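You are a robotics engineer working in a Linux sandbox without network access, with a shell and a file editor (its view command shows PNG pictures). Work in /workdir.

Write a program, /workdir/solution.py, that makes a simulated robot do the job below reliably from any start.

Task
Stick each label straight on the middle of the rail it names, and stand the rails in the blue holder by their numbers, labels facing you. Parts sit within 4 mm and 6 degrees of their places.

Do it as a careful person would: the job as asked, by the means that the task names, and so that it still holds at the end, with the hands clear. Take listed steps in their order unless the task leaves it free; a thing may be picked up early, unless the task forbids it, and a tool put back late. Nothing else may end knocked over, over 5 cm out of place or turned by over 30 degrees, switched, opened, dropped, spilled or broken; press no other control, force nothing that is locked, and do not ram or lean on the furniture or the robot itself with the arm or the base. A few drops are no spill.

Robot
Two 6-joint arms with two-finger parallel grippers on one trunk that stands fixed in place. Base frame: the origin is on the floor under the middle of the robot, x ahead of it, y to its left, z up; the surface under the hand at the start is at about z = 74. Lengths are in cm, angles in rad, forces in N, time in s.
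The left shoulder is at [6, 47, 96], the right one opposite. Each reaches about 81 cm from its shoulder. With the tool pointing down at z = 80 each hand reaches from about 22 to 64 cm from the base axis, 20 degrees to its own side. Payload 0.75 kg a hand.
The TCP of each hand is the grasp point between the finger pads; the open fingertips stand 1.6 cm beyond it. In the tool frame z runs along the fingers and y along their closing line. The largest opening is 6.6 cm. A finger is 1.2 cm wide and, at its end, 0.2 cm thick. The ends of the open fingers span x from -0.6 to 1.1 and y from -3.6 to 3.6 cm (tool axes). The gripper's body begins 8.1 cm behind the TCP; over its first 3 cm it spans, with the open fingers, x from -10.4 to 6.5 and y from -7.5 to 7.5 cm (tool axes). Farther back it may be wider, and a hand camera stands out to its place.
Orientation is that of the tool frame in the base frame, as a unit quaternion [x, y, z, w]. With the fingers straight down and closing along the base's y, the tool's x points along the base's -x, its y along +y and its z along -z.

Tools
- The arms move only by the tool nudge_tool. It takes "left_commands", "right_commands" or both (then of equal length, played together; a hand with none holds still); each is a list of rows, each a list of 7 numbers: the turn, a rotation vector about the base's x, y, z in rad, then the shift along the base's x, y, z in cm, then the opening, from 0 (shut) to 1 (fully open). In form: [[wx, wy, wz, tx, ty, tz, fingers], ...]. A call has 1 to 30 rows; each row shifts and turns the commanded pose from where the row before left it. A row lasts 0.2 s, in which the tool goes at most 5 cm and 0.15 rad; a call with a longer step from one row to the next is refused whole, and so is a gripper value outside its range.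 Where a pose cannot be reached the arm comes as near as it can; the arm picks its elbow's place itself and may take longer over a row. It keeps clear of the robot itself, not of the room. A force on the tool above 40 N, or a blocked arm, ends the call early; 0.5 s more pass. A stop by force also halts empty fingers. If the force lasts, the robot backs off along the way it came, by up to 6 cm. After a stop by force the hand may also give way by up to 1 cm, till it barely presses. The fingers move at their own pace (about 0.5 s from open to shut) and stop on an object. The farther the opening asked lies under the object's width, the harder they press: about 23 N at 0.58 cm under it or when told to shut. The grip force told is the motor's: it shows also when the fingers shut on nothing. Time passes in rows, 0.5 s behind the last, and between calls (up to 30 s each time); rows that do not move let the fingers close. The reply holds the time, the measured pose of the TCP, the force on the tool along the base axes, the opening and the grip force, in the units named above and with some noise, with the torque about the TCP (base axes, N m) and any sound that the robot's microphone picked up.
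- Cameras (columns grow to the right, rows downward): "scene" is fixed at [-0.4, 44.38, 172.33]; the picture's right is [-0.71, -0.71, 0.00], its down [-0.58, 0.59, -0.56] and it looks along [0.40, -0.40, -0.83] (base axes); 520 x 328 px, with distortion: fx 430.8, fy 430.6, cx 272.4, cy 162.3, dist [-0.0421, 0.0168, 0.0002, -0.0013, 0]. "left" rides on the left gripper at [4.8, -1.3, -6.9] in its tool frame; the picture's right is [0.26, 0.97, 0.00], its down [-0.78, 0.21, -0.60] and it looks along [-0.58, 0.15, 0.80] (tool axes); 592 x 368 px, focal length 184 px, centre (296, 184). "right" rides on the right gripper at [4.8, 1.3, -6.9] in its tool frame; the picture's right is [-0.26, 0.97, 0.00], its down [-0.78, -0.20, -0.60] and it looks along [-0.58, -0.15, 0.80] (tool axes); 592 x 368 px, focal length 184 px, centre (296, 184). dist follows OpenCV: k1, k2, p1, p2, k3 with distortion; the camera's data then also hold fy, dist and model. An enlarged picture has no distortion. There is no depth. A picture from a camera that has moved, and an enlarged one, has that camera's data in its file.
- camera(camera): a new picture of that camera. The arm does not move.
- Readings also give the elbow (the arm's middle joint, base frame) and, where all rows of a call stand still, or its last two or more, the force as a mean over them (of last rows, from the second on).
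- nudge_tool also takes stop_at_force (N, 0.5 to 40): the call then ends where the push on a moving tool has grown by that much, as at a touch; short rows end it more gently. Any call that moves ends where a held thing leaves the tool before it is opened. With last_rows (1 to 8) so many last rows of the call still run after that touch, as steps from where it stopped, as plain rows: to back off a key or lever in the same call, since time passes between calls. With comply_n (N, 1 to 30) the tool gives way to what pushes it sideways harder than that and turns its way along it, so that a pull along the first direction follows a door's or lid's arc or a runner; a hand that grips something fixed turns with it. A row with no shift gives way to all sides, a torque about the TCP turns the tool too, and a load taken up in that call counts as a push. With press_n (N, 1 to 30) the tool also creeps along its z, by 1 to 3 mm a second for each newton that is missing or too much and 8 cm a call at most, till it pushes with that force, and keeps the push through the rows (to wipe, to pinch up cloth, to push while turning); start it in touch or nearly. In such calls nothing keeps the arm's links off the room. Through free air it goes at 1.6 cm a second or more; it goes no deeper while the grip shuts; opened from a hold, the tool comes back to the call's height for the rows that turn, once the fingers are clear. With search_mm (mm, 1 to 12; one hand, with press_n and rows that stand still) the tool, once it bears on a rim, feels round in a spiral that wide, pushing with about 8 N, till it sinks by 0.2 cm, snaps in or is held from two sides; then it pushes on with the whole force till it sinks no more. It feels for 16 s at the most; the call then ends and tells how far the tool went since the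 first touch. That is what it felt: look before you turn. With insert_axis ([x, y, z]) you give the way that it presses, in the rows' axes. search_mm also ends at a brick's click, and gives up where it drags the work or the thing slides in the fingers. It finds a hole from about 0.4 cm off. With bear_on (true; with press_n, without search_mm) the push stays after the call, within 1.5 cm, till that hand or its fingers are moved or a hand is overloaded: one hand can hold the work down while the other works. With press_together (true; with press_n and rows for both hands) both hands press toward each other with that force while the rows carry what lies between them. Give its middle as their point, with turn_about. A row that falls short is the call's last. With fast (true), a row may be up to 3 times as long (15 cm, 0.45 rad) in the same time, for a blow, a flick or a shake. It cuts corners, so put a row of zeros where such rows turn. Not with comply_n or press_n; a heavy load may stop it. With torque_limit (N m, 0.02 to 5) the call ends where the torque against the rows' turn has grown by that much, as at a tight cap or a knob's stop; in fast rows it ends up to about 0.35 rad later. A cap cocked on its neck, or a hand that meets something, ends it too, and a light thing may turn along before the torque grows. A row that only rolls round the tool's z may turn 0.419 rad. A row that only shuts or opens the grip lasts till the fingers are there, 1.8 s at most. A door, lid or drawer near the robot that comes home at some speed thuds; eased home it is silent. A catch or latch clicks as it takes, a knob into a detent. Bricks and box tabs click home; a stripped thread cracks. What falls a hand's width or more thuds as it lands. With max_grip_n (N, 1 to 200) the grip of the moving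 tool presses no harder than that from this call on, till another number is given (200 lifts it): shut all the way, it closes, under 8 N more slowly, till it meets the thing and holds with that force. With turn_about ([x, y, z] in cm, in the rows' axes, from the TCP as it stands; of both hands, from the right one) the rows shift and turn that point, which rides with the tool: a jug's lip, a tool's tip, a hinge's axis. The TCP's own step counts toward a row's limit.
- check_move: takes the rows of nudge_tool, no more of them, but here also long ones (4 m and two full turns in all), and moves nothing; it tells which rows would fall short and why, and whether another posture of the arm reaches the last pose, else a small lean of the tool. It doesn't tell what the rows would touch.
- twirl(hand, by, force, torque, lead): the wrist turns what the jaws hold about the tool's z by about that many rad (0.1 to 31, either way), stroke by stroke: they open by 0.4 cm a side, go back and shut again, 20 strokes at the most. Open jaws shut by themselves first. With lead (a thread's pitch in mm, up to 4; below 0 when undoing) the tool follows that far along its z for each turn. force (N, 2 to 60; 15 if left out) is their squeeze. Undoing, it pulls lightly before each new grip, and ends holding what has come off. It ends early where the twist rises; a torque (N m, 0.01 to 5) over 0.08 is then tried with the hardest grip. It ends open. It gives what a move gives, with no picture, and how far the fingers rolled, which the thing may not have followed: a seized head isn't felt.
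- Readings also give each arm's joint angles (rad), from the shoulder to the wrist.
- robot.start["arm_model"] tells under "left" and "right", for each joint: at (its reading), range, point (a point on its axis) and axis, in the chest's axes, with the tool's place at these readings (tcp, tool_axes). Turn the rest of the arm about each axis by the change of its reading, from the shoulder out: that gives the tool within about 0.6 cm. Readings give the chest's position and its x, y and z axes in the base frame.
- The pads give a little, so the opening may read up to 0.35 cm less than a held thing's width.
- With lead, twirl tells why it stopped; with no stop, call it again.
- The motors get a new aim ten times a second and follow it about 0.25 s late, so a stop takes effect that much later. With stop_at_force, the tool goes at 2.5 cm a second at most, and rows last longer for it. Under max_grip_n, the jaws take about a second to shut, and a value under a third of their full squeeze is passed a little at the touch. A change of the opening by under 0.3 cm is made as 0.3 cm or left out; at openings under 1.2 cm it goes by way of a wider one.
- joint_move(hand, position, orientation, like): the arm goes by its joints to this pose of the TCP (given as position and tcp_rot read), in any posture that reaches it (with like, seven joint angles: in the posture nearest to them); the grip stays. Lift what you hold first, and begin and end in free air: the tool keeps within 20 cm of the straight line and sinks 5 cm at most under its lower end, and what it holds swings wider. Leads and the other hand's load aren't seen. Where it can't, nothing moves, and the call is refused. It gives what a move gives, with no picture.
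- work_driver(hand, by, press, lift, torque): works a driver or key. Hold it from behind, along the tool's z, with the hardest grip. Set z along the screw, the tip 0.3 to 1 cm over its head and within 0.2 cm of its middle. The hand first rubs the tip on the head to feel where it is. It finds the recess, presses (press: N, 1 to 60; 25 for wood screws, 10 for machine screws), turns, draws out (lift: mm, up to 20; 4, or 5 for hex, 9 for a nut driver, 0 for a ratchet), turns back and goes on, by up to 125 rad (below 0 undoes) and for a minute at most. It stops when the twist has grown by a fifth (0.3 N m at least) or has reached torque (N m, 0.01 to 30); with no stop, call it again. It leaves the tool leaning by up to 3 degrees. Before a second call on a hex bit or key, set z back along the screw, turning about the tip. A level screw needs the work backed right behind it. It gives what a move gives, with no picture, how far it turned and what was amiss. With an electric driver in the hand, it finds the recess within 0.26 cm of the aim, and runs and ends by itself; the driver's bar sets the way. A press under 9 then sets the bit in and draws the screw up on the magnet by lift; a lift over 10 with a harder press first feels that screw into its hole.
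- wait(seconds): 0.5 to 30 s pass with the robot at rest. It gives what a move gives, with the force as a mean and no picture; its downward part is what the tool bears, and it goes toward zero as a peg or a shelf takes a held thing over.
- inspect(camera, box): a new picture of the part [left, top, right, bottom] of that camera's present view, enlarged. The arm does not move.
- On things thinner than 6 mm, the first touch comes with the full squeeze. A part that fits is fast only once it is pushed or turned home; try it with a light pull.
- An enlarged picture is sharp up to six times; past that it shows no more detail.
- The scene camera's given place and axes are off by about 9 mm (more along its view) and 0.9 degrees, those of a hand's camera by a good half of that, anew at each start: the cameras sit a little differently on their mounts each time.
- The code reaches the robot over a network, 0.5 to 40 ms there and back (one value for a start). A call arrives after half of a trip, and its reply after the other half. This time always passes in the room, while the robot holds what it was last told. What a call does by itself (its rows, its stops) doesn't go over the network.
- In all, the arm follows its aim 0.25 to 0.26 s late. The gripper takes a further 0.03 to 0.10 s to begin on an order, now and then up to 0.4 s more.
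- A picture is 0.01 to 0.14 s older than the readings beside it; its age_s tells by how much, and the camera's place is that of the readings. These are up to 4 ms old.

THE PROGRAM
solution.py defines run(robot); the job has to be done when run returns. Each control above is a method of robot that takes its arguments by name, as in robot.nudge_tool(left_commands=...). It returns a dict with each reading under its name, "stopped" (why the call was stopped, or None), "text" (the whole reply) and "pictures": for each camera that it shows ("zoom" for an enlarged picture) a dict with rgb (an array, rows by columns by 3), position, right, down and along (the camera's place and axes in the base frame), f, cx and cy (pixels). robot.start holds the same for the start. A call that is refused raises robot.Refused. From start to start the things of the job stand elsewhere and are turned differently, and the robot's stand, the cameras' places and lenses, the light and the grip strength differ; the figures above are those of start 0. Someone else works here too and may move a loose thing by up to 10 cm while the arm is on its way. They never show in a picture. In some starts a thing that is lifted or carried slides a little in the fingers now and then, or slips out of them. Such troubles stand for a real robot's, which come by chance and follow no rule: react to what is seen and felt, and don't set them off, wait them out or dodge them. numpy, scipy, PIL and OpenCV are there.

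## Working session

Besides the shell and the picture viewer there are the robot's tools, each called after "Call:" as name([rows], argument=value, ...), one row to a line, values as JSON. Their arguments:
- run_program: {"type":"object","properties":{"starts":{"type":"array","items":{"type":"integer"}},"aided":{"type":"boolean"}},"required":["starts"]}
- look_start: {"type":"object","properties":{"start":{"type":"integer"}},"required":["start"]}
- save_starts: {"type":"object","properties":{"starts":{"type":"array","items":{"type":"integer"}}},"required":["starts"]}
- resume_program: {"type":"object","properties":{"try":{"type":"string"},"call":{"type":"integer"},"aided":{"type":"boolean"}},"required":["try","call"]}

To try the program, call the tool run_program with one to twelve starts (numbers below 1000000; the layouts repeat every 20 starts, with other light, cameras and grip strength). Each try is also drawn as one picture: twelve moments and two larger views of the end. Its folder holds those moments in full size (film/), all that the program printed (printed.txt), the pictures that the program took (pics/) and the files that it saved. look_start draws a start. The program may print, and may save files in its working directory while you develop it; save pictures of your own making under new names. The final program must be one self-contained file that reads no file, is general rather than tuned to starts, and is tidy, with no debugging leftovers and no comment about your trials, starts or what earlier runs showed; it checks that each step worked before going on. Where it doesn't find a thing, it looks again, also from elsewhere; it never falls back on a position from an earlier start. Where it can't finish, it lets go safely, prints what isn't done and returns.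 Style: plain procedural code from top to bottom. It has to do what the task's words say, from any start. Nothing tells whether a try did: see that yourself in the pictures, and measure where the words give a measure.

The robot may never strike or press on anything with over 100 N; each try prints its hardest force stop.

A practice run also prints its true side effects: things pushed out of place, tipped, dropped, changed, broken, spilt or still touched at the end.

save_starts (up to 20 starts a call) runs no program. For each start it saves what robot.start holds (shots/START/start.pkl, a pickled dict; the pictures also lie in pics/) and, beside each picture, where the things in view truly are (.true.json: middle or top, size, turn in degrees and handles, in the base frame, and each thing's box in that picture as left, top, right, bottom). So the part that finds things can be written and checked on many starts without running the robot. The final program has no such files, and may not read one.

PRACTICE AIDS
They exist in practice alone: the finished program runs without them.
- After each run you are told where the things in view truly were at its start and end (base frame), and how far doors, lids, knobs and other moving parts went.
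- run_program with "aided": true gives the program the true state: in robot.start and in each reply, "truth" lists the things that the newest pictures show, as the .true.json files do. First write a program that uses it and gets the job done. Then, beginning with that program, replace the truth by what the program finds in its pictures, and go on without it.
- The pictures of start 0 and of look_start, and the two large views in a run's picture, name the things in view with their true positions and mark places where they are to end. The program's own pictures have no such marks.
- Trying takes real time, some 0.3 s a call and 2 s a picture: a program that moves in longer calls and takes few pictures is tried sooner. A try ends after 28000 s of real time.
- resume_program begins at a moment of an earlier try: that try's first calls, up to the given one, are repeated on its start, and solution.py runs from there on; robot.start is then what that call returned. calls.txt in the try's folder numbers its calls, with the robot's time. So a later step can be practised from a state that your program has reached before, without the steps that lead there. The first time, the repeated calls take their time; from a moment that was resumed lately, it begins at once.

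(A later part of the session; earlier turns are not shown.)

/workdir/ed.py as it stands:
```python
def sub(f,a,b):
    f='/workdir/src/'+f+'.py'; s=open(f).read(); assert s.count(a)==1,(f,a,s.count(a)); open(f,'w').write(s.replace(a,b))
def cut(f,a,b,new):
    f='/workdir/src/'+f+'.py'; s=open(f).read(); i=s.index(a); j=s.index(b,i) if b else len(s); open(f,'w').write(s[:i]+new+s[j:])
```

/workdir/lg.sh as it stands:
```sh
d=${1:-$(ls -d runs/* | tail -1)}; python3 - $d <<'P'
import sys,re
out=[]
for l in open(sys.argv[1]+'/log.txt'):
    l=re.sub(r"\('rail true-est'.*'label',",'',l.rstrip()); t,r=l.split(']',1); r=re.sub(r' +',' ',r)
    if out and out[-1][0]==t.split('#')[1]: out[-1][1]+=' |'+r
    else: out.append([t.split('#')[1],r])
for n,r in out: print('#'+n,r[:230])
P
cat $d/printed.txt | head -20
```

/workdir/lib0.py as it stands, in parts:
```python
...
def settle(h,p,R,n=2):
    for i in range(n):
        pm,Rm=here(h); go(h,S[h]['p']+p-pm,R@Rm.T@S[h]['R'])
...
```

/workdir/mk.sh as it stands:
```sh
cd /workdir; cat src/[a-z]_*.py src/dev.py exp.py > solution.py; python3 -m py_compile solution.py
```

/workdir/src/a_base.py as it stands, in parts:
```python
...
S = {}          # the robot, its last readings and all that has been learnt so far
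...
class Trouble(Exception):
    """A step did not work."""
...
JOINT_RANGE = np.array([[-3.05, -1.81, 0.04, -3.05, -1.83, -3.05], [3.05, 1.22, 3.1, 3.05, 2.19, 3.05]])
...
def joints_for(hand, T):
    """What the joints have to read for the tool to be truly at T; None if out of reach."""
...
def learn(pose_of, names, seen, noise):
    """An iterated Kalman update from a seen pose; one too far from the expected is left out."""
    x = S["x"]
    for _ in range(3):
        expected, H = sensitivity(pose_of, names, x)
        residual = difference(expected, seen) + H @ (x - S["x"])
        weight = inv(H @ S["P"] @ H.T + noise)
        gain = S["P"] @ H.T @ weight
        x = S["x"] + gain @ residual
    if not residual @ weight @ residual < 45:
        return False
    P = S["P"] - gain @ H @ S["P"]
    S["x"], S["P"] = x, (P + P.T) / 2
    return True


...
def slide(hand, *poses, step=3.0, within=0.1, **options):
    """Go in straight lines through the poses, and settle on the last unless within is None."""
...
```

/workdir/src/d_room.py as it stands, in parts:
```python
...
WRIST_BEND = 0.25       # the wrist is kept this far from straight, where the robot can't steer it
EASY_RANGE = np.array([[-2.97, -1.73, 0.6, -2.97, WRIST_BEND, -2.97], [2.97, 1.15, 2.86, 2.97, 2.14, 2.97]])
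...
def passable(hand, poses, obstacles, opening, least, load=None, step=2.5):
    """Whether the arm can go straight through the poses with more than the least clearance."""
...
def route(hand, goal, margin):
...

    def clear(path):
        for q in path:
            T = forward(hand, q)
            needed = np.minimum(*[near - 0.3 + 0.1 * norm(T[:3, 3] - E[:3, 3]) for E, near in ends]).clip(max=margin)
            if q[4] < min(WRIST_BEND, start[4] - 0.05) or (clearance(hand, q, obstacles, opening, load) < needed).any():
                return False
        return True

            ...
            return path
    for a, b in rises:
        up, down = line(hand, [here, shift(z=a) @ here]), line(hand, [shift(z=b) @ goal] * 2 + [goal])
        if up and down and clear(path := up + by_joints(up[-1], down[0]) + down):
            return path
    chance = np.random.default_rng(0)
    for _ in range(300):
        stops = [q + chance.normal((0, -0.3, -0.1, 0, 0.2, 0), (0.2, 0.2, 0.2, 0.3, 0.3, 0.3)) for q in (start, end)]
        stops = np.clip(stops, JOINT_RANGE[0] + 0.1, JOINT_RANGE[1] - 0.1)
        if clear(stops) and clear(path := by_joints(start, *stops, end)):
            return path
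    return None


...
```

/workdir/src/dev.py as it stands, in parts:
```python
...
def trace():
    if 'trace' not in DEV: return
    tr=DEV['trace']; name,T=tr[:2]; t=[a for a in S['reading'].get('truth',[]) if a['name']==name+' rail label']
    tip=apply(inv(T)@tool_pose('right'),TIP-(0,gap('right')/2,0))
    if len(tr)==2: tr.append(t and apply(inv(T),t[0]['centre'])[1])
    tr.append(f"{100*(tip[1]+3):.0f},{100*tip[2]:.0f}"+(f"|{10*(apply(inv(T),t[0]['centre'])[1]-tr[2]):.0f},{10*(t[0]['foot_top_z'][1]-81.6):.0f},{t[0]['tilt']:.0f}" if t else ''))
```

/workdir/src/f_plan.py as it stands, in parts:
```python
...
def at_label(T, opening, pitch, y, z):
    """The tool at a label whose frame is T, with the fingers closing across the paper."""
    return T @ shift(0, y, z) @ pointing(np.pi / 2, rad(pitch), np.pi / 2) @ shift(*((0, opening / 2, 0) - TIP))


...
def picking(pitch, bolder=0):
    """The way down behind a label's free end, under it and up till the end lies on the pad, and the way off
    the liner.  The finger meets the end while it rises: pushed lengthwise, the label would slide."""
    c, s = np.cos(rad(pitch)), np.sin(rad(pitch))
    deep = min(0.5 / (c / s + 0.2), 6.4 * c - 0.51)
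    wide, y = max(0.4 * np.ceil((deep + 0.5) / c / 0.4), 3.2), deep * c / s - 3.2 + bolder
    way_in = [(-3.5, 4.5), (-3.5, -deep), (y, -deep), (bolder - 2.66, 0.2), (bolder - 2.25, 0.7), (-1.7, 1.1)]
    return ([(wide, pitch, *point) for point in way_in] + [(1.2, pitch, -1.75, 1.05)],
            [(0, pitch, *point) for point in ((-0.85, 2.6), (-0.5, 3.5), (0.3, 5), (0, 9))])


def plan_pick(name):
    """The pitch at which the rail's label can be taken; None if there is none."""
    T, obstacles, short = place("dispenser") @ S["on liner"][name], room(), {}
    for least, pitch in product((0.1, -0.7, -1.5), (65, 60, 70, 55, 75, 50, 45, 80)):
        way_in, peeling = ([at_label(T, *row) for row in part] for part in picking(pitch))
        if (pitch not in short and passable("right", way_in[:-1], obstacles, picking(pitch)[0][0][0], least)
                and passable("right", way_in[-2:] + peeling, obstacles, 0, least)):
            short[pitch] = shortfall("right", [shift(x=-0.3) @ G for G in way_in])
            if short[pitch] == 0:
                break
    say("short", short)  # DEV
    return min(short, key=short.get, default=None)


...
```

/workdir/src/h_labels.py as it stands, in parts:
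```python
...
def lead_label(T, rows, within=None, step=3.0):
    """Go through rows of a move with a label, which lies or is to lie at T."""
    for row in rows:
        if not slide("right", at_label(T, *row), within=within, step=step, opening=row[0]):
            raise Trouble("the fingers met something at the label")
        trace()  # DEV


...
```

```bash
cd /workdir && cat src/h_labels.py src/i_job.py src/dev.py exp_job.py; cat ed.py; cat sm4.py
```

```text
# ---------------------------------------------------------------- handling the labels

TOLERANCE = (0.4, 0.4, rad(6))      # of a label's place: across, along and in its turn
SLIDING_TILT = rad(7)               # a label that lies flatter than this has begun to stick
HOVERING_TILT = rad(11)
CREEP = 0.1                         # by which pinning draws a laid label back
TILT_PER_CM = rad(20)               # how its tilt follows the height of the fingertips


def lead_label(T, rows, within=None, step=3.0):
    """Go through rows of a move with a label, which lies or is to lie at T."""
    for row in rows:
        if not slide("right", at_label(T, *row), within=within, step=step, opening=row[0]):
            raise Trouble("the fingers met something at the label")
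        trace()  # DEV


def label_frame(off):
    """The frame of a label whose upper end is off its goal by x, y and a turn."""
    return shift(off[0], off[1] + 3) @ about_z(off[2]) @ shift(y=-3)


def errors(T):
    return np.array([T[0, 3], T[1, 3], yaw_of(T[:2, 0])])


def left_on_liner(view, name):
    """Where a label lies on the dispenser, on which it may have slid forward; None if it isn't there."""
    for ahead in (0, 2.5, 5):
        slot = S["on liner"][name] @ shift(y=ahead)
        off = match_print(view, name, place("dispenser") @ slot)
        if off is not None:
            return slot @ label_frame(off)
    return None


def pick_label(name):
    """Get a fingertip under the label's free end, pinch it and peel it off the dispenser."""
    if name not in S["on liner"]:
        raise DeadEnd(f"the {name} label is lost")
    take_turn("right")
    planned, slot = place("dispenser"), S["on liner"][name]
    for _ in range(2):                                  # the robot's check of a move holds only from near by
        pitch = plan_pick(name)
        if pitch is None or slot[1, 3] > OVERHANG - 0.6:
            raise DeadEnd(f"can't get at the {name} label")
        way_in, peeling = picking(pitch, 0.1 * min(S["missed"].get(name, 0), 3))
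        set_grip("right", way_in[0][0])
        travel("right", at_label(planned @ slot, *way_in[0]))
    say("pick", name, pitch)  # DEV
    check_place("right", "dispenser", planned)
    lead_label(place("dispenser") @ slot, way_in[1:2], 0.12)
    check_place("right", "dispenser", place("dispenser"))
    T = place("dispenser") @ slot
    lead_label(T, in_steps(way_in[1:3]))
    DEV["trace"] = [name, T]; trace()  # DEV
    lead_label(T, way_in[3:], step=0.35)
    set_grip("right", 0)
    trace(); say("trace", *DEV.pop("trace")[3:])  # DEV
    slide("right", *[at_label(T, *row) for row in peeling], within=None)
    view = look("right")
    depth_truth(name)  # DEV
    sight(view, "dispenser")
    left = left_on_liner(view, name)
    if left is not None:
        untouched = left[1, 3] - slot[1, 3] < 0.25
        S["on liner"][name], S["missed"][name] = left, untouched * (S["missed"].get(name, 0) + 1)
        raise Trouble(f"the {name} label stayed on the dispenser")
    del S["on liner"][name]
    S["label in hand"] = name


def sight_label(name, tilts=(0,)):
    """Measure a rail and the label on it; returns the label's frame on the rail's face and how
    steeply it rises behind its upper end, or None twice."""
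    view = look("right")
    bare = dict(view, hidden=view["hidden"].copy())
    cover(bare, bare["hidden"], apply(inv(camera_pose(view)) @ place(name) @ ON_FACE, corners((2.3, 3.5, 0))))
    sight(bare, name)
    off = match_print(view, name, place(name) @ ON_FACE, tilts)
    view["marks"] = bare.get("marks", [])  # DEV
    say("tip", apply(inv(place(name) @ ON_FACE) @ tool_pose("right"), TIP - (0, gap("right") / 2, 0)).round(2), rail_error(name))  # DEV
    return (None, None) if off is None else (label_frame(off), off[3])


def aim_by(name, seen, row):
    """The frame in which a row brings the held label from where it is seen to the rail's middle."""
    x, y, yaw = errors(inv(place(name) @ ON_FACE @ seen) @ tool_pose("right") @ inv(at_label(np.eye(4), *row)))
    return shift(x, y) @ about_z(yaw)


def lay_label(name):
    """Lower the held label step by step.  While only its far edge touches it still slides, and is steered
    to the rail's middle; if it takes hold off the middle, it is peeled up again.  Returns the frame that
    the moves refer to, and the last row."""
    aim, z, lower, sighted = shift(y=0.5), 3.5, 3.3, False
    for attempt in range(36):
        lead_label(place(name) @ ON_FACE @ aim, in_steps([laying(z), laying(lower)]))
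        seen, tilt = sight_label(name, (0.05, 0.25, 0.45, 0.65))
        z, laid = apply(inv(place(name) @ ON_FACE) @ tool_pose("right"), TIP)[2], lower == LAID_HEIGHT
        if seen is None:
            lower = z - 0.3
        else:
            seen, sighted = shift(y=-CREEP) @ seen, True
            worst = norm(errors(seen) / TOLERANCE)
            if not laid:
                aim = aim_by(name, seen, laying(z))
            if tilt > SLIDING_TILT and not laid:
                ready = tilt < HOVERING_TILT + rad(2) and worst < 0.3 + attempt / 80
                lower = z - min((tilt - (rad(3) if ready else HOVERING_TILT)) / TILT_PER_CM, 0.5)
            elif worst < 0.55 + attempt / 100:
                lower = LAID_HEIGHT
            else:
                say("peel")  # DEV
                lead_label(place(name) @ ON_FACE @ seen @ aim, in_steps([laying(z), PEELING_UP]))
                z, lower, laid = 3.2, 3.0, False
        if laid:
            break
        lower = max(lower, LAID_HEIGHT)
    say("aim", errors(aim).round(2))  # DEV
    if not sighted:
        S["label in hand"] = None
        raise DeadEnd(f"the {name} label is not in the fingers")
    return aim, laying(z)


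def bend_label(name, aim, rows):
    """Go through rows with a label that has taken hold; the fingers part and meet at rest."""
    for a, b in zip(rows, rows[1:]):
        if (a[0] == 0) != (b[0] == 0):
            set_grip("right", b[0])
        else:
            lead_label(place(name) @ ON_FACE @ aim, in_steps([a, b]))


def pin_label(name, aim, rows, allowed):
    """Curl the laid label's end up and bring the front finger down on it.  If it springs loose it is steered
    back; if it sticks farther off than the allowed share of the tolerance, it is peeled up again."""
    for k in range(1, len(rows)):
        bend_label(name, aim, rows[k - 1:k + 1])
        for _ in range(6):
            seen, tilt = sight_label(name, (0, 0.15))
            worst = 0 if seen is None else max(abs(errors(seen) / TOLERANCE))
            if worst < 0.4 or tilt < SLIDING_TILT:
                break
            say("steer")  # DEV
            aim = aim_by(name, seen, rows[k])
            creep("right", at_label(place(name) @ ON_FACE @ aim, *rows[k]))
        if worst > allowed + 0.1 * (rows[k][0] > 0):
            say("peel back")  # DEV
            bend_label(name, aim, rows[k::-1] + [PEELING_UP])
            return False
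    return True


def press(rows=()):
    """Bear down with the right hand, and keep that up through the rows."""
    play("right", [[0] * 6 + [S["grip"]["right"]]] * 6 + list(rows), press_n=4, insert_axis=[0, 0, -1])
    show("dab")  # DEV


def stick_label(name):
    """Lay the held label on its rail, pin it with the front finger and draw the other one off its glue."""
    planned = place(name)
    take_turn("right")
    set_grip("right", 0)
    travel("right", at_label(planned @ ON_FACE, *OVER_RAIL[0]))
    check_place("right", name, planned)
    lead_label(place(name) @ ON_FACE, OVER_RAIL[1:2], 0.15)
    check_place("right", name, place(name))
    lead_label(place(name) @ ON_FACE, OVER_RAIL[2:])
    for allowed in (0.65, 0.7, 0.75, 0.85, np.inf):
        aim, last = lay_label(name)
        if pin_label(name, aim, [last, *pinning(aim[1, 3])], allowed):
            break
    S["label in hand"], S["on rail"][name] = None, ON_FACE
    back = tool_pose("right")[:3, 1] * (PINNING[-1][0] - 6.4) / 2
    press(with_opening("right", [[0, 0, 0, *back, 0]], 6.4))
    sight_label(name, (0, 0.15))  # DEV
    slide("right", shift(z=2.5) @ tool_pose("right"), within=None)


def press_label(name):
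    """Dab the label down all over, and measure where it sits."""
    sight_label(name)
    T = place(name) @ ON_FACE
    lead_label(T, [(1.2, 90, -0.6, 2)])
    for opening, x in ((1.2, 0), (2.8, 0), (4.8, 1.1), (4.8, -1.1)):
        lead_label(T @ shift(x), [(opening, 90, -opening / 2, z) for z in (1.2, 0.7, 0.3)])
        press()
        say("at", apply(inv(T) @ tool_pose("right"), TIP).round(2))  # DEV
        slide("right", shift(z=1.6) @ tool_pose("right"), within=None)
        say("up", apply(inv(T) @ tool_pose("right"), TIP).round(2))  # DEV
    for pitch, z in ((90, 4), (90, 7), (75, 5), (100, 3)):
        lead_label(T, [(FULL_GAP, pitch, -FULL_GAP / 2, z)])
        seen, _ = sight_label(name)
        if seen is not None:
            S["on rail"][name] = ON_FACE @ seen
            if (abs(errors(seen)) < TOLERANCE).all():
                S["true"].add(name)
            say("LABEL", name, errors(seen).round(2))  # DEV
            break
    label_truth(name)  # DEV


# ---------------------------------------------------------------- the job

def advance(name):
    """Take the next step with a rail: carry it to a place that suits, label it, or stand it."""
    if S["where"].get(name) in HANDS:
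        return put_back(S["where"][name], name)
    for thing in (name, "holder"):
        if thing not in S["where"] or thing in S["lost"]:
            search(thing, ["right", "left"])
            return S["lost"].discard(thing)
    grasps = end_grasps(name)

    def stands_freely(T):
        return plan_standing(name, T, grasps, 0.3)

    def stands(T):
        return plan_standing(name, T, grasps, -np.inf)

    def labels(T):
        return can_label(name, T)

    def suits_both(T):
        return labels(T) and stands_freely(T)

    needs = [(stands_freely, None), (stands, None)] if name in S["on rail"] else [(suits_both, 800), (labels, None)]
    for suits, tries in needs:
        T = next((T for T in directions(name, place(name)) if not leans(name) and suits(T)), None)
        if T is None:
            if plan := plan_carry(name, suits, tries):
                say("carry", name, plan[0], plan[3][:2, 3].round(0))  # DEV
                return carry(name, *plan)
        elif name in S["on rail"]:
            say("raise", name, suits(T)[0], np.round(suits(T)[2:], 1))  # DEV
            return stand(name, *suits(T))
        else:
            value(name)[2] = yaw_of(T[:2, 0])
            if S["label in hand"] != name:
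                pick_label(name)
            stick_label(name)
            return press_label(name)
    raise DeadEnd(f"no way to handle the {name} rail where it lies")


def recover():
    """After a setback: note a rail that has left the working hand, and get that hand up and free."""
    hand = S["working"]
    for name in held_by(hand):
        set_grip(hand, 0)
        if grips(hand, name):
            return
    empty = not (hand == "right" and S["label in hand"])
    if empty and gap(hand) > 1:
        set_grip(hand, min(gap(hand) + 1, FULL_GAP))
    path = line(hand, [tool_pose(hand), shift(z=3) @ tool_pose(hand)])
    if path:
        follow(hand, path)
    if empty:
        set_grip(hand, FULL_GAP)


def work():
    """Do the rails one by one, the short ones first, so that no finger works beside a taller one."""
    setbacks = dict.fromkeys(RAIL_LENGTH, 0)
    for _ in range(80):
        todo = [name for name in RAIL_LENGTH if S["where"].get(name) != "holder" or name in S["lost"]]
        todo = held_by(S["working"]) or [name for name in todo if S["label in hand"] in (name, None)]
        name = min(todo, key=lambda n: setbacks[n] // 3, default=None)
        if name is None or setbacks[name] >= 12:
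            return
        try:
            advance(name)
        except (Trouble, S["robot"].Refused) as trouble:
            if DEV.get("m", 0) > 10: return  # DEV
            say("SETBACK", trouble); mishap(name)  # DEV
            setbacks[name] += 3 if isinstance(trouble, DeadEnd) else 1
            recover()


def finish():
    """Set down what a hand may still hold, and take both hands out of the way."""
    for hand in sorted(HANDS, key=lambda h: h != S["working"]):
        if held_by(hand):
            play(hand, [[0, 0, 0, 0, 0, -1, 0]] * 30, stop_at_force=15)
            set_grip(hand, FULL_GAP)
            grips(hand, held_by(hand)[0])
            recover()
        park(hand)


def run(robot):
    begin(robot)
    for steps in ((survey, study_labels, work), (finish,)):
        try:
            for step in steps:
                step()
        except (Trouble, robot.Refused) as trouble:
            print("Stopped:", trouble)
    for name in RAIL_LENGTH:
        if name not in S["on rail"]:
            print(f"Not done: the {name} rail has no label.")
        elif name not in S["true"]:
            print(f"Not done: the label was not seen true on the middle of the {name} rail.")
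        if S["where"].get(name) != "holder" or name in S["lost"]:
            print(f"Not done: the {name} rail is not in the holder.")


# ---- development helpers
import pickle
np.set_printoptions(precision=3,suppress=True,linewidth=170)
VIEWS={}; NOTES=[]; DEV=dict(n=0,tag='',save=True)
def log_view(v):
    DEV['n']+=1; v['name']=n=f"{DEV['n']:03d}{DEV['tag']}"; v['x']=S['x'].copy(); v['index']=dict(S['index']); VIEWS[n]=v
    if DEV['n']>30:
        for k in list(VIEWS)[:-3]: VIEWS[k].pop('light',0); VIEWS[k].pop('kinds',0)
def note(v,model,fit,names,ok):
    what=[n for n in names if n not in HANDS and 'camera' not in n and n!='table'] or ['fingers']
    NOTES.append(f"{v.get('name')} {'+'.join(what)} {'ok' if ok else 'NO'} {fit['count']} {fit['share']:.2f}")
    v.setdefault('marks',[]).append((pixels(v,apply(fit['pose'],model[:,:3])),fit['good'],fit['seen'],ok))
def drawn(v):
    im=v['rgb'][...,::-1].copy()
    for uv,good,seen,ok in v.get('marks',[]):
        for j,u in enumerate(uv):
            col=((0,255,0) if ok else (0,255,255)) if good[j] else (0,0,255) if seen[j] else (255,0,0)
            if np.abs(u).max()<3000: cv2.circle(im,tuple(int(x) for x in u*16),10,col,-1,cv2.LINE_AA,4)
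    return im
def proj(pic,P):
    d=np.atleast_2d(P)-pic['position']; z=d@pic['along']
    return np.stack([pic['f']*(d@pic['right'])/z+pic['cx'],pic['f']*(d@pic['down'])/z+pic['cy']],-1)
def zoom_scene(n,P,half=28):
    u,v=proj(DEV.get('scene') or S['robot'].start['pictures']['scene'],P)[0]; r=S['robot'].inspect(camera='scene',box=[int(b) for b in [max(0,u-half*1.58),max(0,v-half),min(520,u+half*1.58),min(328,v+half)]])
    cv2.imwrite(n+'.png',r['pictures']['zoom']['rgb'][...,::-1]); return r
def truth(name,r=None):
    for t in (r or S['robot'].wait(seconds=.5)).get('truth',[]):
        if t['name']==name: return t
def dump():
    pickle.dump({k:v for k,v in S.items() if k not in('robot','views')},open('state.pkl','wb'))
    pickle.dump({n:{k:a for k,a in v.items() if k not in('light','kinds','marks')} for n,v in VIEWS.items()},open('views.pkl','wb'))
    for n,v in VIEWS.items(): cv2.imwrite(n+'.jpg',drawn(v),[cv2.IMWRITE_JPEG_QUALITY,92])
    open('notes.txt','w').write('\n'.join(NOTES)+'\n')
def say(*a): print(f"[{S['reading']['time']:.0f}s #{DEV['n']}]",*a,file=open('log.txt','a'))
def show(n,h='right'):
    r=S['reading']; say(n,tool_pose(h)[:3,3].round(2),r[h+'_ft_force'],'gap',r[h+'_finger_gap'],r[h+'_grip_force'],r['stopped'] or '',{k:v for k,v in r.items() if 'sound' in k or 'short' in k or 'heard' in k} or '')
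def tell(name):
    t=truth(name); say('  truth',name,t and (t['centre'],t['yaw'],t['tilt'],t['foot_top_z']))
def both(n,h='right'):
    if not DEV.get('zoom'): return
    r=S['robot'].inspect(camera=h,box=[196,90,376,202]); k=DEV['z']=DEV.get('z',0)+1
    cv2.imwrite(f'z{k:02d}.png',r['pictures']['zoom']['rgb'][...,::-1]); zoom_scene(f'z{k:02d}s',apply(tool_pose(h),TIP),20); say('zoom',k,n)
def label_truth(name):
    r=S['robot'].wait(seconds=.5); t=truth(name+' rail label',r); b=truth(name+' rail',r)
    if t and b:
        B=shift(*b['centre'])@about_z(rad(b['yaw'])); say('   TRUE label on rail',apply(inv(B),t['centre']).round(2),t['yaw']-b['yaw'],t['tilt'],t['foot_top_z'],'rail',b['centre'],b['yaw'])
def restore(robot,path):
    S.clear(); S.update(pickle.load(open(f'/workdir/runs/{path}/state.pkl','rb'))); S['robot']=robot; S['reading']=robot.wait(seconds=.5)
    DEV['scene']=robot.camera(camera='scene')['pictures']['scene']
def rail_error(name):
    r=S['robot'].wait(seconds=.5); b=truth(name+' rail',r); t=truth(name+' rail label',r)
    if not (b and t): return ''
    B=inv(place(name)); return 'rail true-est',apply(B,b['centre'])[:2].round(2).tolist(),b['centre'][:2],'label',(apply(B,t['centre'])-apply(B,b['centre'])).round(2).tolist()
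def mishap(name):
    say('  reading',S['reading']['stopped'],[S['reading'][h+'_finger_gap'] for h in HANDS])
    DEV['m']=DEV.get('m',0)+1; r=S['robot'].inspect(camera='scene',box=[100,60,480,300]); cv2.imwrite(f"m{DEV['m']}.png",r['pictures']['zoom']['rgb'][...,::-1]); say('  truth',truth(name+' rail',r) and [truth(name+' rail',r)[k] for k in('centre','yaw','tilt')])
def depth_truth(name):
    t=truth(name+' rail label')
    if t: say('depth',(3-(apply(inv(tool_pose('right')),t['centre'])-TIP)[2]).round(2),(apply(inv(tool_pose('right')),t['centre'])-TIP)[:2].round(2))
def restore_at(robot,path,k,table,labelled):
    restore(robot,path); v=pickle.load(open(f'/workdir/runs/{path}/views.pkl','rb'))[f'{k:03d}']; S['x'][:len(v['x'])]=v['x']
    for n in table: S['where'][n]='table'
    S['on rail']={n:ON_FACE for n in labelled}; S['lost']=set(); S['working']='right'
    for h in HANDS: S['grip'][h]=gap(h)/FULL_GAP; S['lead'][h]=np.zeros(6)
def end_truth(name,T):
    t=[a for a in S['reading'].get('truth',[]) if a['name']==name+' rail label']; tip=apply(inv(T)@tool_pose('right'),TIP-(0,gap('right')/2,0))
    say('rise',tip[1:].round(2))
    if t: t=t[0]; say('lifted',t['tilt'],(t['foot_top_z'][1]-81.55-tip[2]).round(2),apply(inv(T),t['centre'])[1].round(1))
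def trace():
    if 'trace' not in DEV: return
    tr=DEV['trace']; name,T=tr[:2]; t=[a for a in S['reading'].get('truth',[]) if a['name']==name+' rail label']
    tip=apply(inv(T)@tool_pose('right'),TIP-(0,gap('right')/2,0))
    if len(tr)==2: tr.append(t and apply(inv(T),t[0]['centre'])[1])
    tr.append(f"{100*(tip[1]+3):.0f},{100*tip[2]:.0f}"+(f"|{10*(apply(inv(T),t[0]['centre'])[1]-tr[2]):.0f},{10*(t[0]['foot_top_z'][1]-81.6):.0f},{t[0]['tilt']:.0f}" if t else ''))
job=run
def run(robot):
    try: job(robot)
    except Exception:
        import traceback; t=traceback.format_exc(); open('crash.txt','w').write(t); say('SETBACK CRASH',t.strip().split('\n')[-1]); dump(); raise SystemError('crash') from None
    dump()
def sub(f,a,b):
    f='/workdir/src/'+f+'.py'; s=open(f).read(); assert s.count(a)==1,(f,a,s.count(a)); open(f,'w').write(s.replace(a,b))
def cut(f,a,b,new):
    f='/workdir/src/'+f+'.py'; s=open(f).read(); i=s.index(a); j=s.index(b,i) if b else len(s); open(f,'w').write(s[:i]+new+s[j:])
import sys,re,glob
full='-f' in sys.argv
for pat in sys.argv[1:]:
  for d in sorted(glob.glob(f'runs/{pat}*')):
    try: L=open(d+'/log.txt').read().split('\n')
    except: continue
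    stage=None; out=[d[5:8]+'_'+d[14:], 'ND%d'%open(d+'/printed.txt').read().count('Not done')]; pins=[]
    for l in L:
        if not l.startswith('['): continue
        t,r=l.split(']',1); r=r.strip(); k=t.split('#')[1]; v=[float(x) for x in re.findall(r'-?\d+\.?\d*',r)]
        if r.startswith('pick'): out+=['\n  #'+k,r[5:8]+r[-2:]]; stage='pick'; n=0
        if r.startswith('carry'): out.append('c'+r.split()[2][0].upper())
        if r.startswith('raise'): out.append('*'+r.split()[2][0]+'%g'%v[-1])
        if r.startswith('trace') and '|' in r and int(r.split(',')[-1])>15: out.append('loose')
        if r.startswith('depth'): out.append(f'd{v[0]:.1f}')
        if r.startswith('match'):
            m=v; n+=1
            if stage=='go': pins.append(f'{100*m[1]:.0f}'+('?' if m[4]<.75 else ''))
        if r.startswith('steer'): pins.append('steer')
        if r.startswith('peel'): out+=(pins if stage=='go' else [])+['peel']; stage='lay'; n=1
        if r.startswith('aim'): stage='go'; out.append(f'a{v[1]:.1f}'); pins=[f'|{100*m[1]:.0f}']; pin=True
        if r.startswith('dab') and stage=='go' and pin: pins.append('F'); pin=False
        if r.startswith('LABEL'): out+=(pins if full or max(map(abs,v))>.27 or 'steer' in pins else [])+['=>%g,%g,%g'%tuple(v)]; stage=None
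        if r.startswith('SETBACK'):
            s='<'+r[8:].replace('the ','')[:40]+'>'
            if s!=out[-1]: out+=['#'+k,s]
        if r.startswith('held rail not'): out.append('unmeasured')
    print(*out)
```

```bash
cd /workdir && cat exp_pick.py; cat sp.py; python3 sp.py 072 | head -50; cat lg2.sh; cat mont.py
```

```text
def dispose(T,pitch):
    lead_label(T,[(0,pitch,0,7),(0,pitch,-0.5,4.5),(0,pitch,-1.9,2.5),(0,max(pitch,70),-2,1.3),PINNING[1]]); set_grip('right',1.25); lead_label(T,PINNING[-2:])
    S['label in hand']=None
    press(with_opening("right", [[0, 0, 0, *(tool_pose("right")[:3, 1] * -1.6), 0]], 6.4))
    slide("right", shift(z=5) @ tool_pose("right"), within=None)
def picking(pitch, bolder=0):
    c, s = np.cos(rad(pitch)), np.sin(rad(pitch))
    wide = 3.6 if pitch>70 else 3.2 if pitch>60 else 2.4
    deep = min(0.56 / (c / s + 0.2), wide * c - 0.1)
    y = deep * c / s - 3.2 + bolder
    way_in = [(-3.5, 4.5), (-3.45, 0.15-deep), (y, -deep), (bolder - 2.68, 0.3)]
    return ([(wide, pitch, *point) for point in way_in] + [(1.2, pitch, -1.7, 1.3)],
            [(0, pitch, *point) for point in ((-0.85, 2.6), (-0.5, 3.5), (0.3, 5), (0, 9))])
def pick_label(name,variant):
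    take_turn("right")
    planned, slot = place("dispenser"), S["on liner"][name]
    for _ in range(2):
        pitch = plan_pick(name)
        if pitch is None or slot[1, 3] > OVERHANG - 0.6:
            raise DeadEnd(f"can't get at the {name} label")
        way_in, peeling = picking(pitch, 0.1 * min(S["missed"].get(name, 0), 3))
        set_grip("right", way_in[0][0])
        travel("right", at_label(planned @ slot, *way_in[0]))
    say("pick", 'AB'[variant]+name, pitch)
    check_place("right", "dispenser", planned)
    lead_label(place("dispenser") @ slot, way_in[1:2], 0.12)
    check_place("right", "dispenser", place("dispenser"))
    T = place("dispenser") @ slot; w=way_in[0][0]
    lead_label(T, in_steps(way_in[1:3]))
    DEV["trace"] = [name, T]; trace()
    lead_label(T, way_in[3:4], step=0.4)
    if variant:
        lead_label(T,[(w,pitch,-2.25,0.85),(w,pitch,-1.7,1.3)],step=0.3)
        lead_label(T,in_steps([(w,pitch,-1.7,1.3),way_in[-1]]))
    set_grip("right", 0); trace()
    say("trace", *DEV.pop("trace")[3:])
    slide("right", *[at_label(T, *row) for row in peeling], within=None)
    view = look("right")
    depth_truth(name)
    sight(view, "dispenser")
    left = left_on_liner(view, name)
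    if left is not None:
        untouched = left[1, 3] - slot[1, 3] < 0.25
        S["on liner"][name], S["missed"][name] = left, untouched * (S["missed"].get(name, 0) + 1)
        raise Trouble(f"the {name} label stayed on the dispenser")
    del S["on liner"][name]
    S["label in hand"] = name
    return place('dispenser')@shift(slot[0,3],4.5),pitch
def test(robot):
    begin(robot); survey(); study_labels(); par=int(abs(joints('right')[3])*1000)
    for k,name in enumerate(RAIL_LENGTH):
        for rep in range(3):
            try: T=pick_label(name,(k+par)%2)
            except Trouble as e: say('SETBACK',e); recover(); continue
            if k<3:
                try: dispose(*T)
                except Trouble as e: say('SETBACK dispose',e); return
            break
def run(robot):
    try: test(robot)
    finally: dump()
import sys,re,glob
full=len(sys.argv)>2
for d in sorted(glob.glob(f'runs/{sys.argv[1]}*')):
    out=[]
    for l in open(d+'/log.txt'):
        r=l.split(']',1)[1].strip(); v=[float(x) for x in re.findall(r'-?\d+\.?\d*',r)]
        if r.startswith('pick'): s=r[5:7]+r[-2:]; tr=['']; n=0
        if r.startswith('trace'): tr=r.split()[1:]
        if r.startswith('lifted'): n+=1
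        if r.startswith('depth'):
            bad=not 0<v[0]<1.5
            out.append(f"{s} {' '.join(tr) if bad or full else tr[-1]}{' up'*(n>1)} d{v[0]:.1f}"+('\n     ' if bad or full else ' ;'))
        if r.startswith('SETBACK') and 'stayed' not in r: out.append(r[8:40]+' ;')
    print(d[14:],*out)
120 Ag50 137,111|6,16,2 d0.3 ; dispose the right arm can't reac ;
124 Ag75 192,70|9,19,1 d0.9 ; Bo70 23,-100|0,0,0 39,27|1,9,0 72,78|3,14,0 113,116|5,17,0 130,133|6,18,0 136,137|6,18,0 135,131|6,18,0 132,134|6,18,0 130,132|6,18,0 174,145|10,19,2 d0.0
      Aw70 196,110|9,21,7 d0.5 ; Bw75 181,142|8,22,8 d0.3 ;
126 Bg70 165,141|8,19,1 d0.5 ; Ao65 24,-87|0,0,0 49,36|0,11,11 194,105|6,26,23 d1.7
      Bw70 164,132|9,19,2 d0.5 ; Aw65 181,92|8,20,5 d0.9 ;
127 Ag65 178,95|6,19,2 d1.4 ; Bo65 180,159|9,18,0 d0.8 ; the fingers met something at the ; Aw70 216,101|10,18,0 d1.4 ; Bw65 6,-93|0,0,0 26,10|0,1,0 72,89|2,12,0 136,133|6,17,0 155,142|5,24,29 121,121|3,20,24 137,127|4,21,26 128,118|3,20,24 139,127|4,21,26 192,154|6,26,23 d1.6
     
128 Ag75 184,63|7,19,0 d1.0 ; Bo65 22,-86|0,0,0 26,19|0,6,0 70,85|2,13,0 130,123|5,17,0 151,135|6,19,0 138,133|6,18,0 129,126|5,18,0 130,136|5,18,0 126,128|5,17,0 163,143|8,19,2 d-0.1
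      Aw75 200,72|9,20,2 d1.0 ; Bw50 37,-50|0,0,0 38,44|1,7,0 80,107|3,13,0 134,129|5,18,0 127,131|5,18,0 148,148|6,19,0 133,133|5,18,0 180,172|12,20,11 d-0.3
     
131 Ag65 171,86|6,19,1 d0.8 ; Bo65 147,138|7,19,1 d0.3 ; Aw80 -19,-58|0,0,0 29,28|1,9,0 207,62|9,24,13 d1.7
      Bw65 162,153|9,19,4 d0.1 ;
140 Ag50 122,102|4,16,2 d0.6 ; dispose the right arm can't reac ;
145 Ag75 238,79|12,21,4 d1.1 ; Bo65 175,143|9,19,2 d0.2 ; Aw70 188,96|8,19,3 d0.8 ; Bw75 166,136|8,20,0 d0.3 ;
bash lg.sh runs/$1 | awk -F'[# ]' -v a=$2 -v b=$3 '/^#/ && ($2>=a && $2<=b)' | sed 's/| dab [-0-9. ]*//g; s/match //' | cut -c1-${4:-150}
import cv2,numpy as np,sys,glob
cols=int(sys.argv[1]); W=int(sys.argv[2]); ims=[]
for a in sys.argv[3:]:
    r,ks=a.split(':'); r=glob.glob(f'runs/{r}')[0]
    for k in ks.split(','):
        im=cv2.resize(cv2.imread(f'{r}/{int(k):03d}.jpg' if k.isdigit() else f'{r}/{k}.png'),(W,int(W*.622)),interpolation=cv2.INTER_AREA); cv2.putText(im,r[-3:]+'#'+k,(3,14),0,.5,(0,255,255)); ims.append(im)
ims+=[ims[0]*0]*(-len(ims)%cols)
cv2.imwrite('v/m1.png',np.vstack([np.hstack(ims[k:k+cols]) for k in range(0,len(ims),cols)]))
```

```bash
cd /workdir && grep -E "trace|depth|pick|SETBACK" runs/074_start126/log.txt | cut -c1-260
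```

```text
[119s #22] SETBACK the grey is not where it was
[161s #27] pick grey 70
[171s #29] trace 25,-83|0,0,0 62,47|2,12,0 102,91|4,16,0 148,115|6,19,0 187,144|9,20,0 248,182|10,19,0
[172s #30] depth 1.24 [-0.35  1.37]
[172s #30] SETBACK the grey label stayed on the dispenser
[180s #30] pick grey 70
[192s #32] trace 7,-114|0,0,0 50,16|1,10,0 88,85|3,15,0 127,110|5,18,0 156,145|7,19,0 211,172|10,20,0
[193s #33] depth -2.7 [0.06 0.53]
[193s #33] SETBACK the grey label stayed on the dispenser
[197s #33] SETBACK no way to handle the oak rail where it lies
[212s #33] SETBACK no way to handle the white rail where it lies
[278s #38] pick walnut 65
[288s #40] trace 3,-79|0,0,0 39,20|1,8,0 94,76|3,15,0 124,107|5,17,0 155,127|7,19,0 189,147|13,18,0
[290s #41] depth 0.24 [-0.21 -0.21]
[320s #48] SETBACK the fingers met something at the label
[528s #86] SETBACK can't get at the grey label
[635s #96] pick oak 65
[646s #98] trace 10,-80|0,0,0 50,32|1,10,0 79,90|2,14,0 136,106|5,17,0 161,115|6,19,0 202,134|11,20,5
[648s #99] depth 0.64 [-0.39 -0.33]
[904s #145] SETBACK the right arm was stopped on its way
[942s #150] SETBACK the right arm was stopped on its way
[1006s #156] pick white 70
[1016s #158] trace 3,-89|0,0,0 18,12|1,6,0 69,72|3,14,0 120,96|5,17,0 147,113|7,19,0 191,130|11,20,3
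[1018s #159] depth 0.5 [-0.59 -0.36]
[1221s #206] SETBACK can't get at the grey label
[1223s #206] SETBACK can't get at the grey label
```

```bash
cd /workdir && grep -h "reading" runs/07*/log.txt | cut -c1-200 | sort | uniq -c | sort -rn | awk '{$1="";$2="";$3="";print}' | cut -c1-140 | sort | uniq | head -20
```

```text
   dab [ 30.3 -11.72 76.72] [0.5, 2.0, 7.0] gap 6.3 0.0 stopped in row 1 (right hand): the force on the tool passed its limit at 44 N (the r
   reading None [6.36, 6.6]
   reading None [6.6, 6.34]
   reading None [6.6, 6.6]
   reading stopped in row 1 (right hand): the held thing left the tool; the commanded pose is now the measured one [6.6, 0.0]
   reading stopped in row 13 (right hand): the force on the tool passed its limit at 40 N (the readings are from after the stop); the comman
   reading stopped in row 4 (right hand): the held thing left the tool; the commanded pose is now the measured one [6.6, 0.0]
   reading stopped in row 5 (right hand): the held thing left the tool; the commanded pose is now the measured one [6.6, 0.0]
```

```bash
cd /workdir && cat > e2.py <<'EOF'
from ed import *
cut('f_plan','    way_in = [(-3.5, 4.5), (-3.5, -deep)','def plan_pick','''    way_in = [(-3.5, 4.5), (-3.5, -deep), (y, -deep), (bolder - 2.66, 0.15), (bolder - 2.25, 0.6), (-1.7, 0.85)]
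    return ([(wide, pitch, *point) for point in way_in], [(1.2, pitch, -1.95, 0.7), (1.2, pitch, -1.7, 0.85)],
            [(0, pitch, *point) for point in ((-0.85, 2.6), (-0.5, 3.5), (0.3, 5), (0, 9))])


''')
sub('f_plan','''    """The way down behind a label's free end, under it and up till the end lies on the pad, and the way off
    the liner.  The finger meets the end while it rises: pushed lengthwise, the label would slide."""''',
'''    """The way down behind a label's free end, under it and up till the end lies on the pad; the pinch; and the
    way off the liner.  The finger meets the end while it rises: pushed lengthwise, the label would slide."""''')
sub('f_plan','way_in, peeling = ([at_label','way_in, pinch, peeling = ([at_label')
sub('f_plan','passable("right", way_in[:-1], obstacles','passable("right", way_in, obstacles')
sub('f_plan','way_in[-2:] + peeling','pinch + peeling')
sub('h_labels','way_in, peeling = picking','way_in, pinch, peeling = picking')
sub('h_labels','''    lead_label(T, way_in[3:], step=0.35)
''','''    lead_label(T, way_in[3:] + pinch[:1], step=0.35)
    settle("right", joints_for("right", at_label(T, *pinch[1])), 0.2, 3)
    trace()  # DEV
''')
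sub('h_labels','''    slide("right", *[at_label(T, *row) for row in peeling], within=None)
''','''    if not slide("right", *[at_label(T, *row) for row in peeling], within=None):
        lead_label(T, peeling[1:])
''')
sub('h_labels','''        if not slide("right", at_label(T, *row), within=within, step=step, opening=row[0]):
            raise Trouble("the fingers met something at the label")
''','''        for _ in range(3):
            if slide("right", at_label(T, *row), within=within, step=step, opening=row[0]):
                break
            if "left the tool" not in S["reading"]["stopped"]:      # what became of the label is seen later
                raise Trouble("the fingers met something at the label")
''')
sub('d_room','''    def clear(path):
''','''    low = np.minimum(EASY_RANGE[0], np.minimum(start, end) - 0.05)
    high = np.maximum(EASY_RANGE[1], np.maximum(start, end) + 0.05)

    def clear(path):
''')
sub('d_room','if q[4] < min(WRIST_BEND, start[4] - 0.05) or (clearance','if (q < low).any() or (q > high).any() or (clearance')
sub('d_room','np.clip(stops, JOINT_RANGE[0] + 0.1, JOINT_RANGE[1] - 0.1)','np.clip(stops, *EASY_RANGE)')
EOF
python3 e2.py && bash mk.sh && cat an18.py | head -60; cat off.py
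```

```text
from an16 import *
from multiprocessing import Pool
import off; off.shortfall=lambda *a:0; off.say=lambda *a:0
SP=float(sys.argv[3]) if len(sys.argv)>3 else 0
def sim(n,perturb=0):
    loadsv(20+n%20); log=[]; extra=[]; t0=time.time(); im0=None
    rng=np.random.default_rng(n)
    if n>=20:
        for name in RAIL_LENGTH:
            v=value(name).copy()
            for _ in range(100):
                a=rng.uniform(0,6.3); r=rng.uniform(3,10); value(name)[:]=v+[r*np.cos(a),r*np.sin(a),rng.uniform(-.5,.5)]
                b=rail_balls(name,place(name))
                if room_around(b,room([name])).min()>.7 and on_map('to rim',b).min()>1: break
            else: value(name)[:]=v
    x0=S['x'].copy(); todo=list(RAIL_LENGTH); fails=0
    pass
    while todo and fails<len(todo):
        name=todo[0]; gs=end_grasps(name); s=name[:3]+':'
        both=lambda T: can_label(name,T) and plan_standing(name,T,gs,SP)
        lab=lambda T: can_label(name,T); st=lambda T: plan_standing(name,T,gs,SP); labelled=name in S['on rail']
        for k in range(6):
            if labelled:
                if p:=st(place(name)): s+='*'+p[0][0]+str(p[3]); S['where'][name]='holder'; todo.pop(0); fails=0; break
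                p=plan_carry(name,st,None)
            else:
                Ts=directions(name,place(name))
                T=next((T for T in Ts if both(T)),None); p=None
                if T is None and not (p:=plan_carry(name,both,800)): T=next((T for T in Ts if lab(T)),None)
                if T is not None: set_place(name,T); labelled=True; S['on rail'][name]=ON_FACE; s+='#'; continue
                p=p or plan_carry(name,lab)
            if not p: s+='NONE'; todo.append(todo.pop(0)); fails+=1; break
            s+=p[0][0].upper()+('d' if len(p[2])>1 else ''); set_place(name,p[3]); extra.append((name,p[3]))
        log.append(s)
    S['x'][:len(x0)]=x0; S['where']={k:'table' for k in S['where']}
    im=plan_img(extra); cv2.putText(im,str(n),(5,20),0,.7,(0,255,255),2)
    return f"{n} {' '.join(log)} {'FAILED' if todo else ''} {time.time()-t0:.0f}s",im
if __name__=='__main__':
    cv2.setNumThreads(0)
    with Pool() as p: R=p.map(sim,range(int(sys.argv[1]),int(sys.argv[2])),1)
    for s,_ in R: print(s)
    montage([r[1] for r in R],4,.75)
import glob,sys,pickle,time
exec(''.join(open(f).read() for f in sorted(glob.glob('/workdir/src/[a-z]_*.py'))+['/workdir/src/dev.py']))
def load(run):
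    S.clear(); S.update(pickle.load(open(f'/workdir/runs/{run}/state.pkl','rb')))
    V=pickle.load(open(f'/workdir/runs/{run}/views.pkl','rb'))
    for k,v in V.items(): v['light']=cv2.GaussianBlur(v['rgb'].astype(np.float32),(0,0),.7)+12; v['name']=k
    return V
def montage(ims,cols,scale=1,out='v/m1.png'):
    ims=[cv2.resize(i,None,fx=scale,fy=scale,interpolation=cv2.INTER_AREA) for i in ims]; h=max(i.shape[0] for i in ims); w=max(i.shape[1] for i in ims)
    M=np.zeros((h*((len(ims)+cols-1)//cols),w*cols,3),np.uint8)
    for k,i in enumerate(ims): M[k//cols*h:k//cols*h+i.shape[0],k%cols*w:k%cols*w+i.shape[1]]=i
    cv2.imwrite(out,M)
PAL=np.array([(60,160,60),(30,50,110),(255,255,255),(0,160,255),(130,130,130),(255,60,0),(200,0,200),(0,0,0)],np.uint8)
def upgrade(x,index):
    """old state -> new layout"""
    P=S['P']; S['x'],S['P'],S['index']=np.zeros(0),np.zeros((0,0)),{}
    for n,i in index.items():
        m=list(x[i]); sd=list(np.sqrt(np.diag(P)[i]))
        if len(m)==3: m+=[0]*3; sd=[.1,.1,.005,0,0,0]
        add_unknown(n,m,sd)
    S.setdefault('fallen',set())
```

Call:
run_program(starts=[126], aided=true)

```text
start 126: the program ran to its end; ended at 983 s after 929 calls; force stops 0; side effects: none; picture: runs/075_start126/film.png
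truly, at the start (base frame, cm): walnut rail middle [36.2, 4.8, 74.9], turned -90.0 degrees; walnut rail label middle [29.6, -52.8, 81.6], turned -85.0 degrees; white rail middle [36.4, 28.5, 74.9], turned -61.0 degrees; white rail label middle [28.5, -40.8, 81.6], turned -85.0 degrees; oak rail middle [37.9, 14.4, 74.9], turned -82.0 degrees; oak rail label middle [30.2, -58.8, 81.6], turned -85.0 degrees; grey rail middle [29.2, -8.7, 74.9], turned -91.0 degrees; grey rail label middle [29.1, -46.8, 81.6], turned -85.0 degrees; labelling leaflet middle [64.7, -21.1, 87.3], turned -89.0 degrees; ribbon box middle [75.0, 24.0, 76.5], turned -100.0 degrees
truly, at the end (base frame, cm): walnut rail middle [28.0, -18.4, 74.9], turned 165.0 degrees; walnut rail label middle [34.8, -52.6, 81.6], turned -85.0 degrees; white rail middle [42.0, -14.5, 85.3], turned 90.0 degrees; white rail label middle [41.1, -14.5, 85.4], turned -90.0 degrees; oak rail middle [42.0, -21.7, 83.8], turned -90.0 degrees; oak rail label middle [41.1, -21.6, 83.9], turned -90.0 degrees; grey rail middle [42.0, -28.9, 82.3], turned -90.0 degrees; grey rail label middle [41.1, -28.9, 82.3], turned -90.0 degrees; part label dispenser middle [33.4, -49.5, 77.7], turned -85.0 degrees
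Not done: the walnut rail has no label.
Not done: the walnut rail is not in the holder.
```

```bash
cd /workdir; python3 sm4.py 075; grep -E "trace|depth|pick|SETBACK" runs/075_start126/log.txt | cut -c1-260
```

```text
075_126 ND2 cR 
  #26 gre70 d0.8 a0.4 =>-0.02,-0.03,0 *r0.5 cL 
  #63 oak65 loose d1.6 a1.0 |19 -1 -4 -7 -5 peel a0.9 |16 14 11 9 8 70 peel #94 <right arm can't reach> cL a0.9 |6 8 10 8 95 steer 2 12 4 17 F 20 14 14 =>-0.08,0.14,0.01 *r1 cL 
  #133 whi70 d0.9 a0.4 =>-0.01,0.09,-0.01 cR *r1 cR 
  #179 wal70 d-7.3 #182 <walnut label stayed on dispenser> #182 <can't get at walnut label>
[153s #26] pick grey 70
[164s #28] trace 27,-82|0,0,0 47,23|1,10,0 85,64|3,14,0 127,67|5,17,0 138,95|5,18,0 138,95|5,18,0 169,102|8,19,1
[165s #29] depth 0.82 [-0.47  0.02]
[355s #63] pick oak 65
[366s #65] trace 29,-68|0,0,0 52,25|0,10,13 72,67|1,15,15 121,73|2,19,22 114,93|2,20,24 122,74|2,19,22 181,106|5,25,20
[368s #66] depth 1.59 [-0.65 -0.33]
[484s #94] SETBACK the right arm can't reach
[713s #133] pick white 70
[725s #135] trace 10,-97|0,0,0 53,17|1,10,0 77,72|3,15,0 130,74|5,17,0 131,85|5,18,0 131,85|5,18,0 176,100|9,19,2
[726s #136] depth 0.93 [-0.21 -0.04]
[938s #179] pick walnut 70
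[950s #181] trace 15,-87|0,0,0 41,29|1,9,0 96,79|3,15,0 143,82|5,18,0 145,95|52,0,1 117,73|52,0,1 175,98|52,0,1
[952s #182] depth -7.33 [-0.68  1.59]
[952s #182] SETBACK the walnut label stayed on the dispenser
[956s #182] SETBACK can't get at the walnut label
[961s #182] SETBACK can't get at the walnut label
[966s #182] SETBACK can't get at the walnut label
[972s #182] SETBACK can't get at the walnut label
```

```bash
cd /workdir && tail -22 runs/075_start126/calls.txt | cut -c1-150; cat callat.sh; python3 mont.py 2 592 075*126:181,182
```

```text
908 959.0 s check_move
909 959.0 s inspect
910 959.7 s nudge_tool
911 960.5 s nudge_tool
912 961.2 s nudge_tool
913 964.2 s check_move
914 964.2 s inspect
915 965.0 s nudge_tool
916 965.7 s nudge_tool
917 966.4 s nudge_tool
918 969.4 s check_move
919 969.4 s inspect
920 970.2 s nudge_tool
921 970.9 s nudge_tool
922 971.6 s nudge_tool
923 974.6 s check_move
924 974.6 s inspect
925 975.4 s nudge_tool
926 976.1 s nudge_tool
927 976.8 s nudge_tool
928 981.2 s nudge_tool
929 982.5 s nudge_tool
# run, view number -> call number
awk -v n=$2 '$4=="camera"||$4=="inspect"{print $1,$2,$4}' runs/$1/calls.txt | awk -v t=$(grep -m1 "#$2\]" runs/$1/log.txt | sed 's/^\[//; s/s .*//') '$2>t-2 && $2<t+2'
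```

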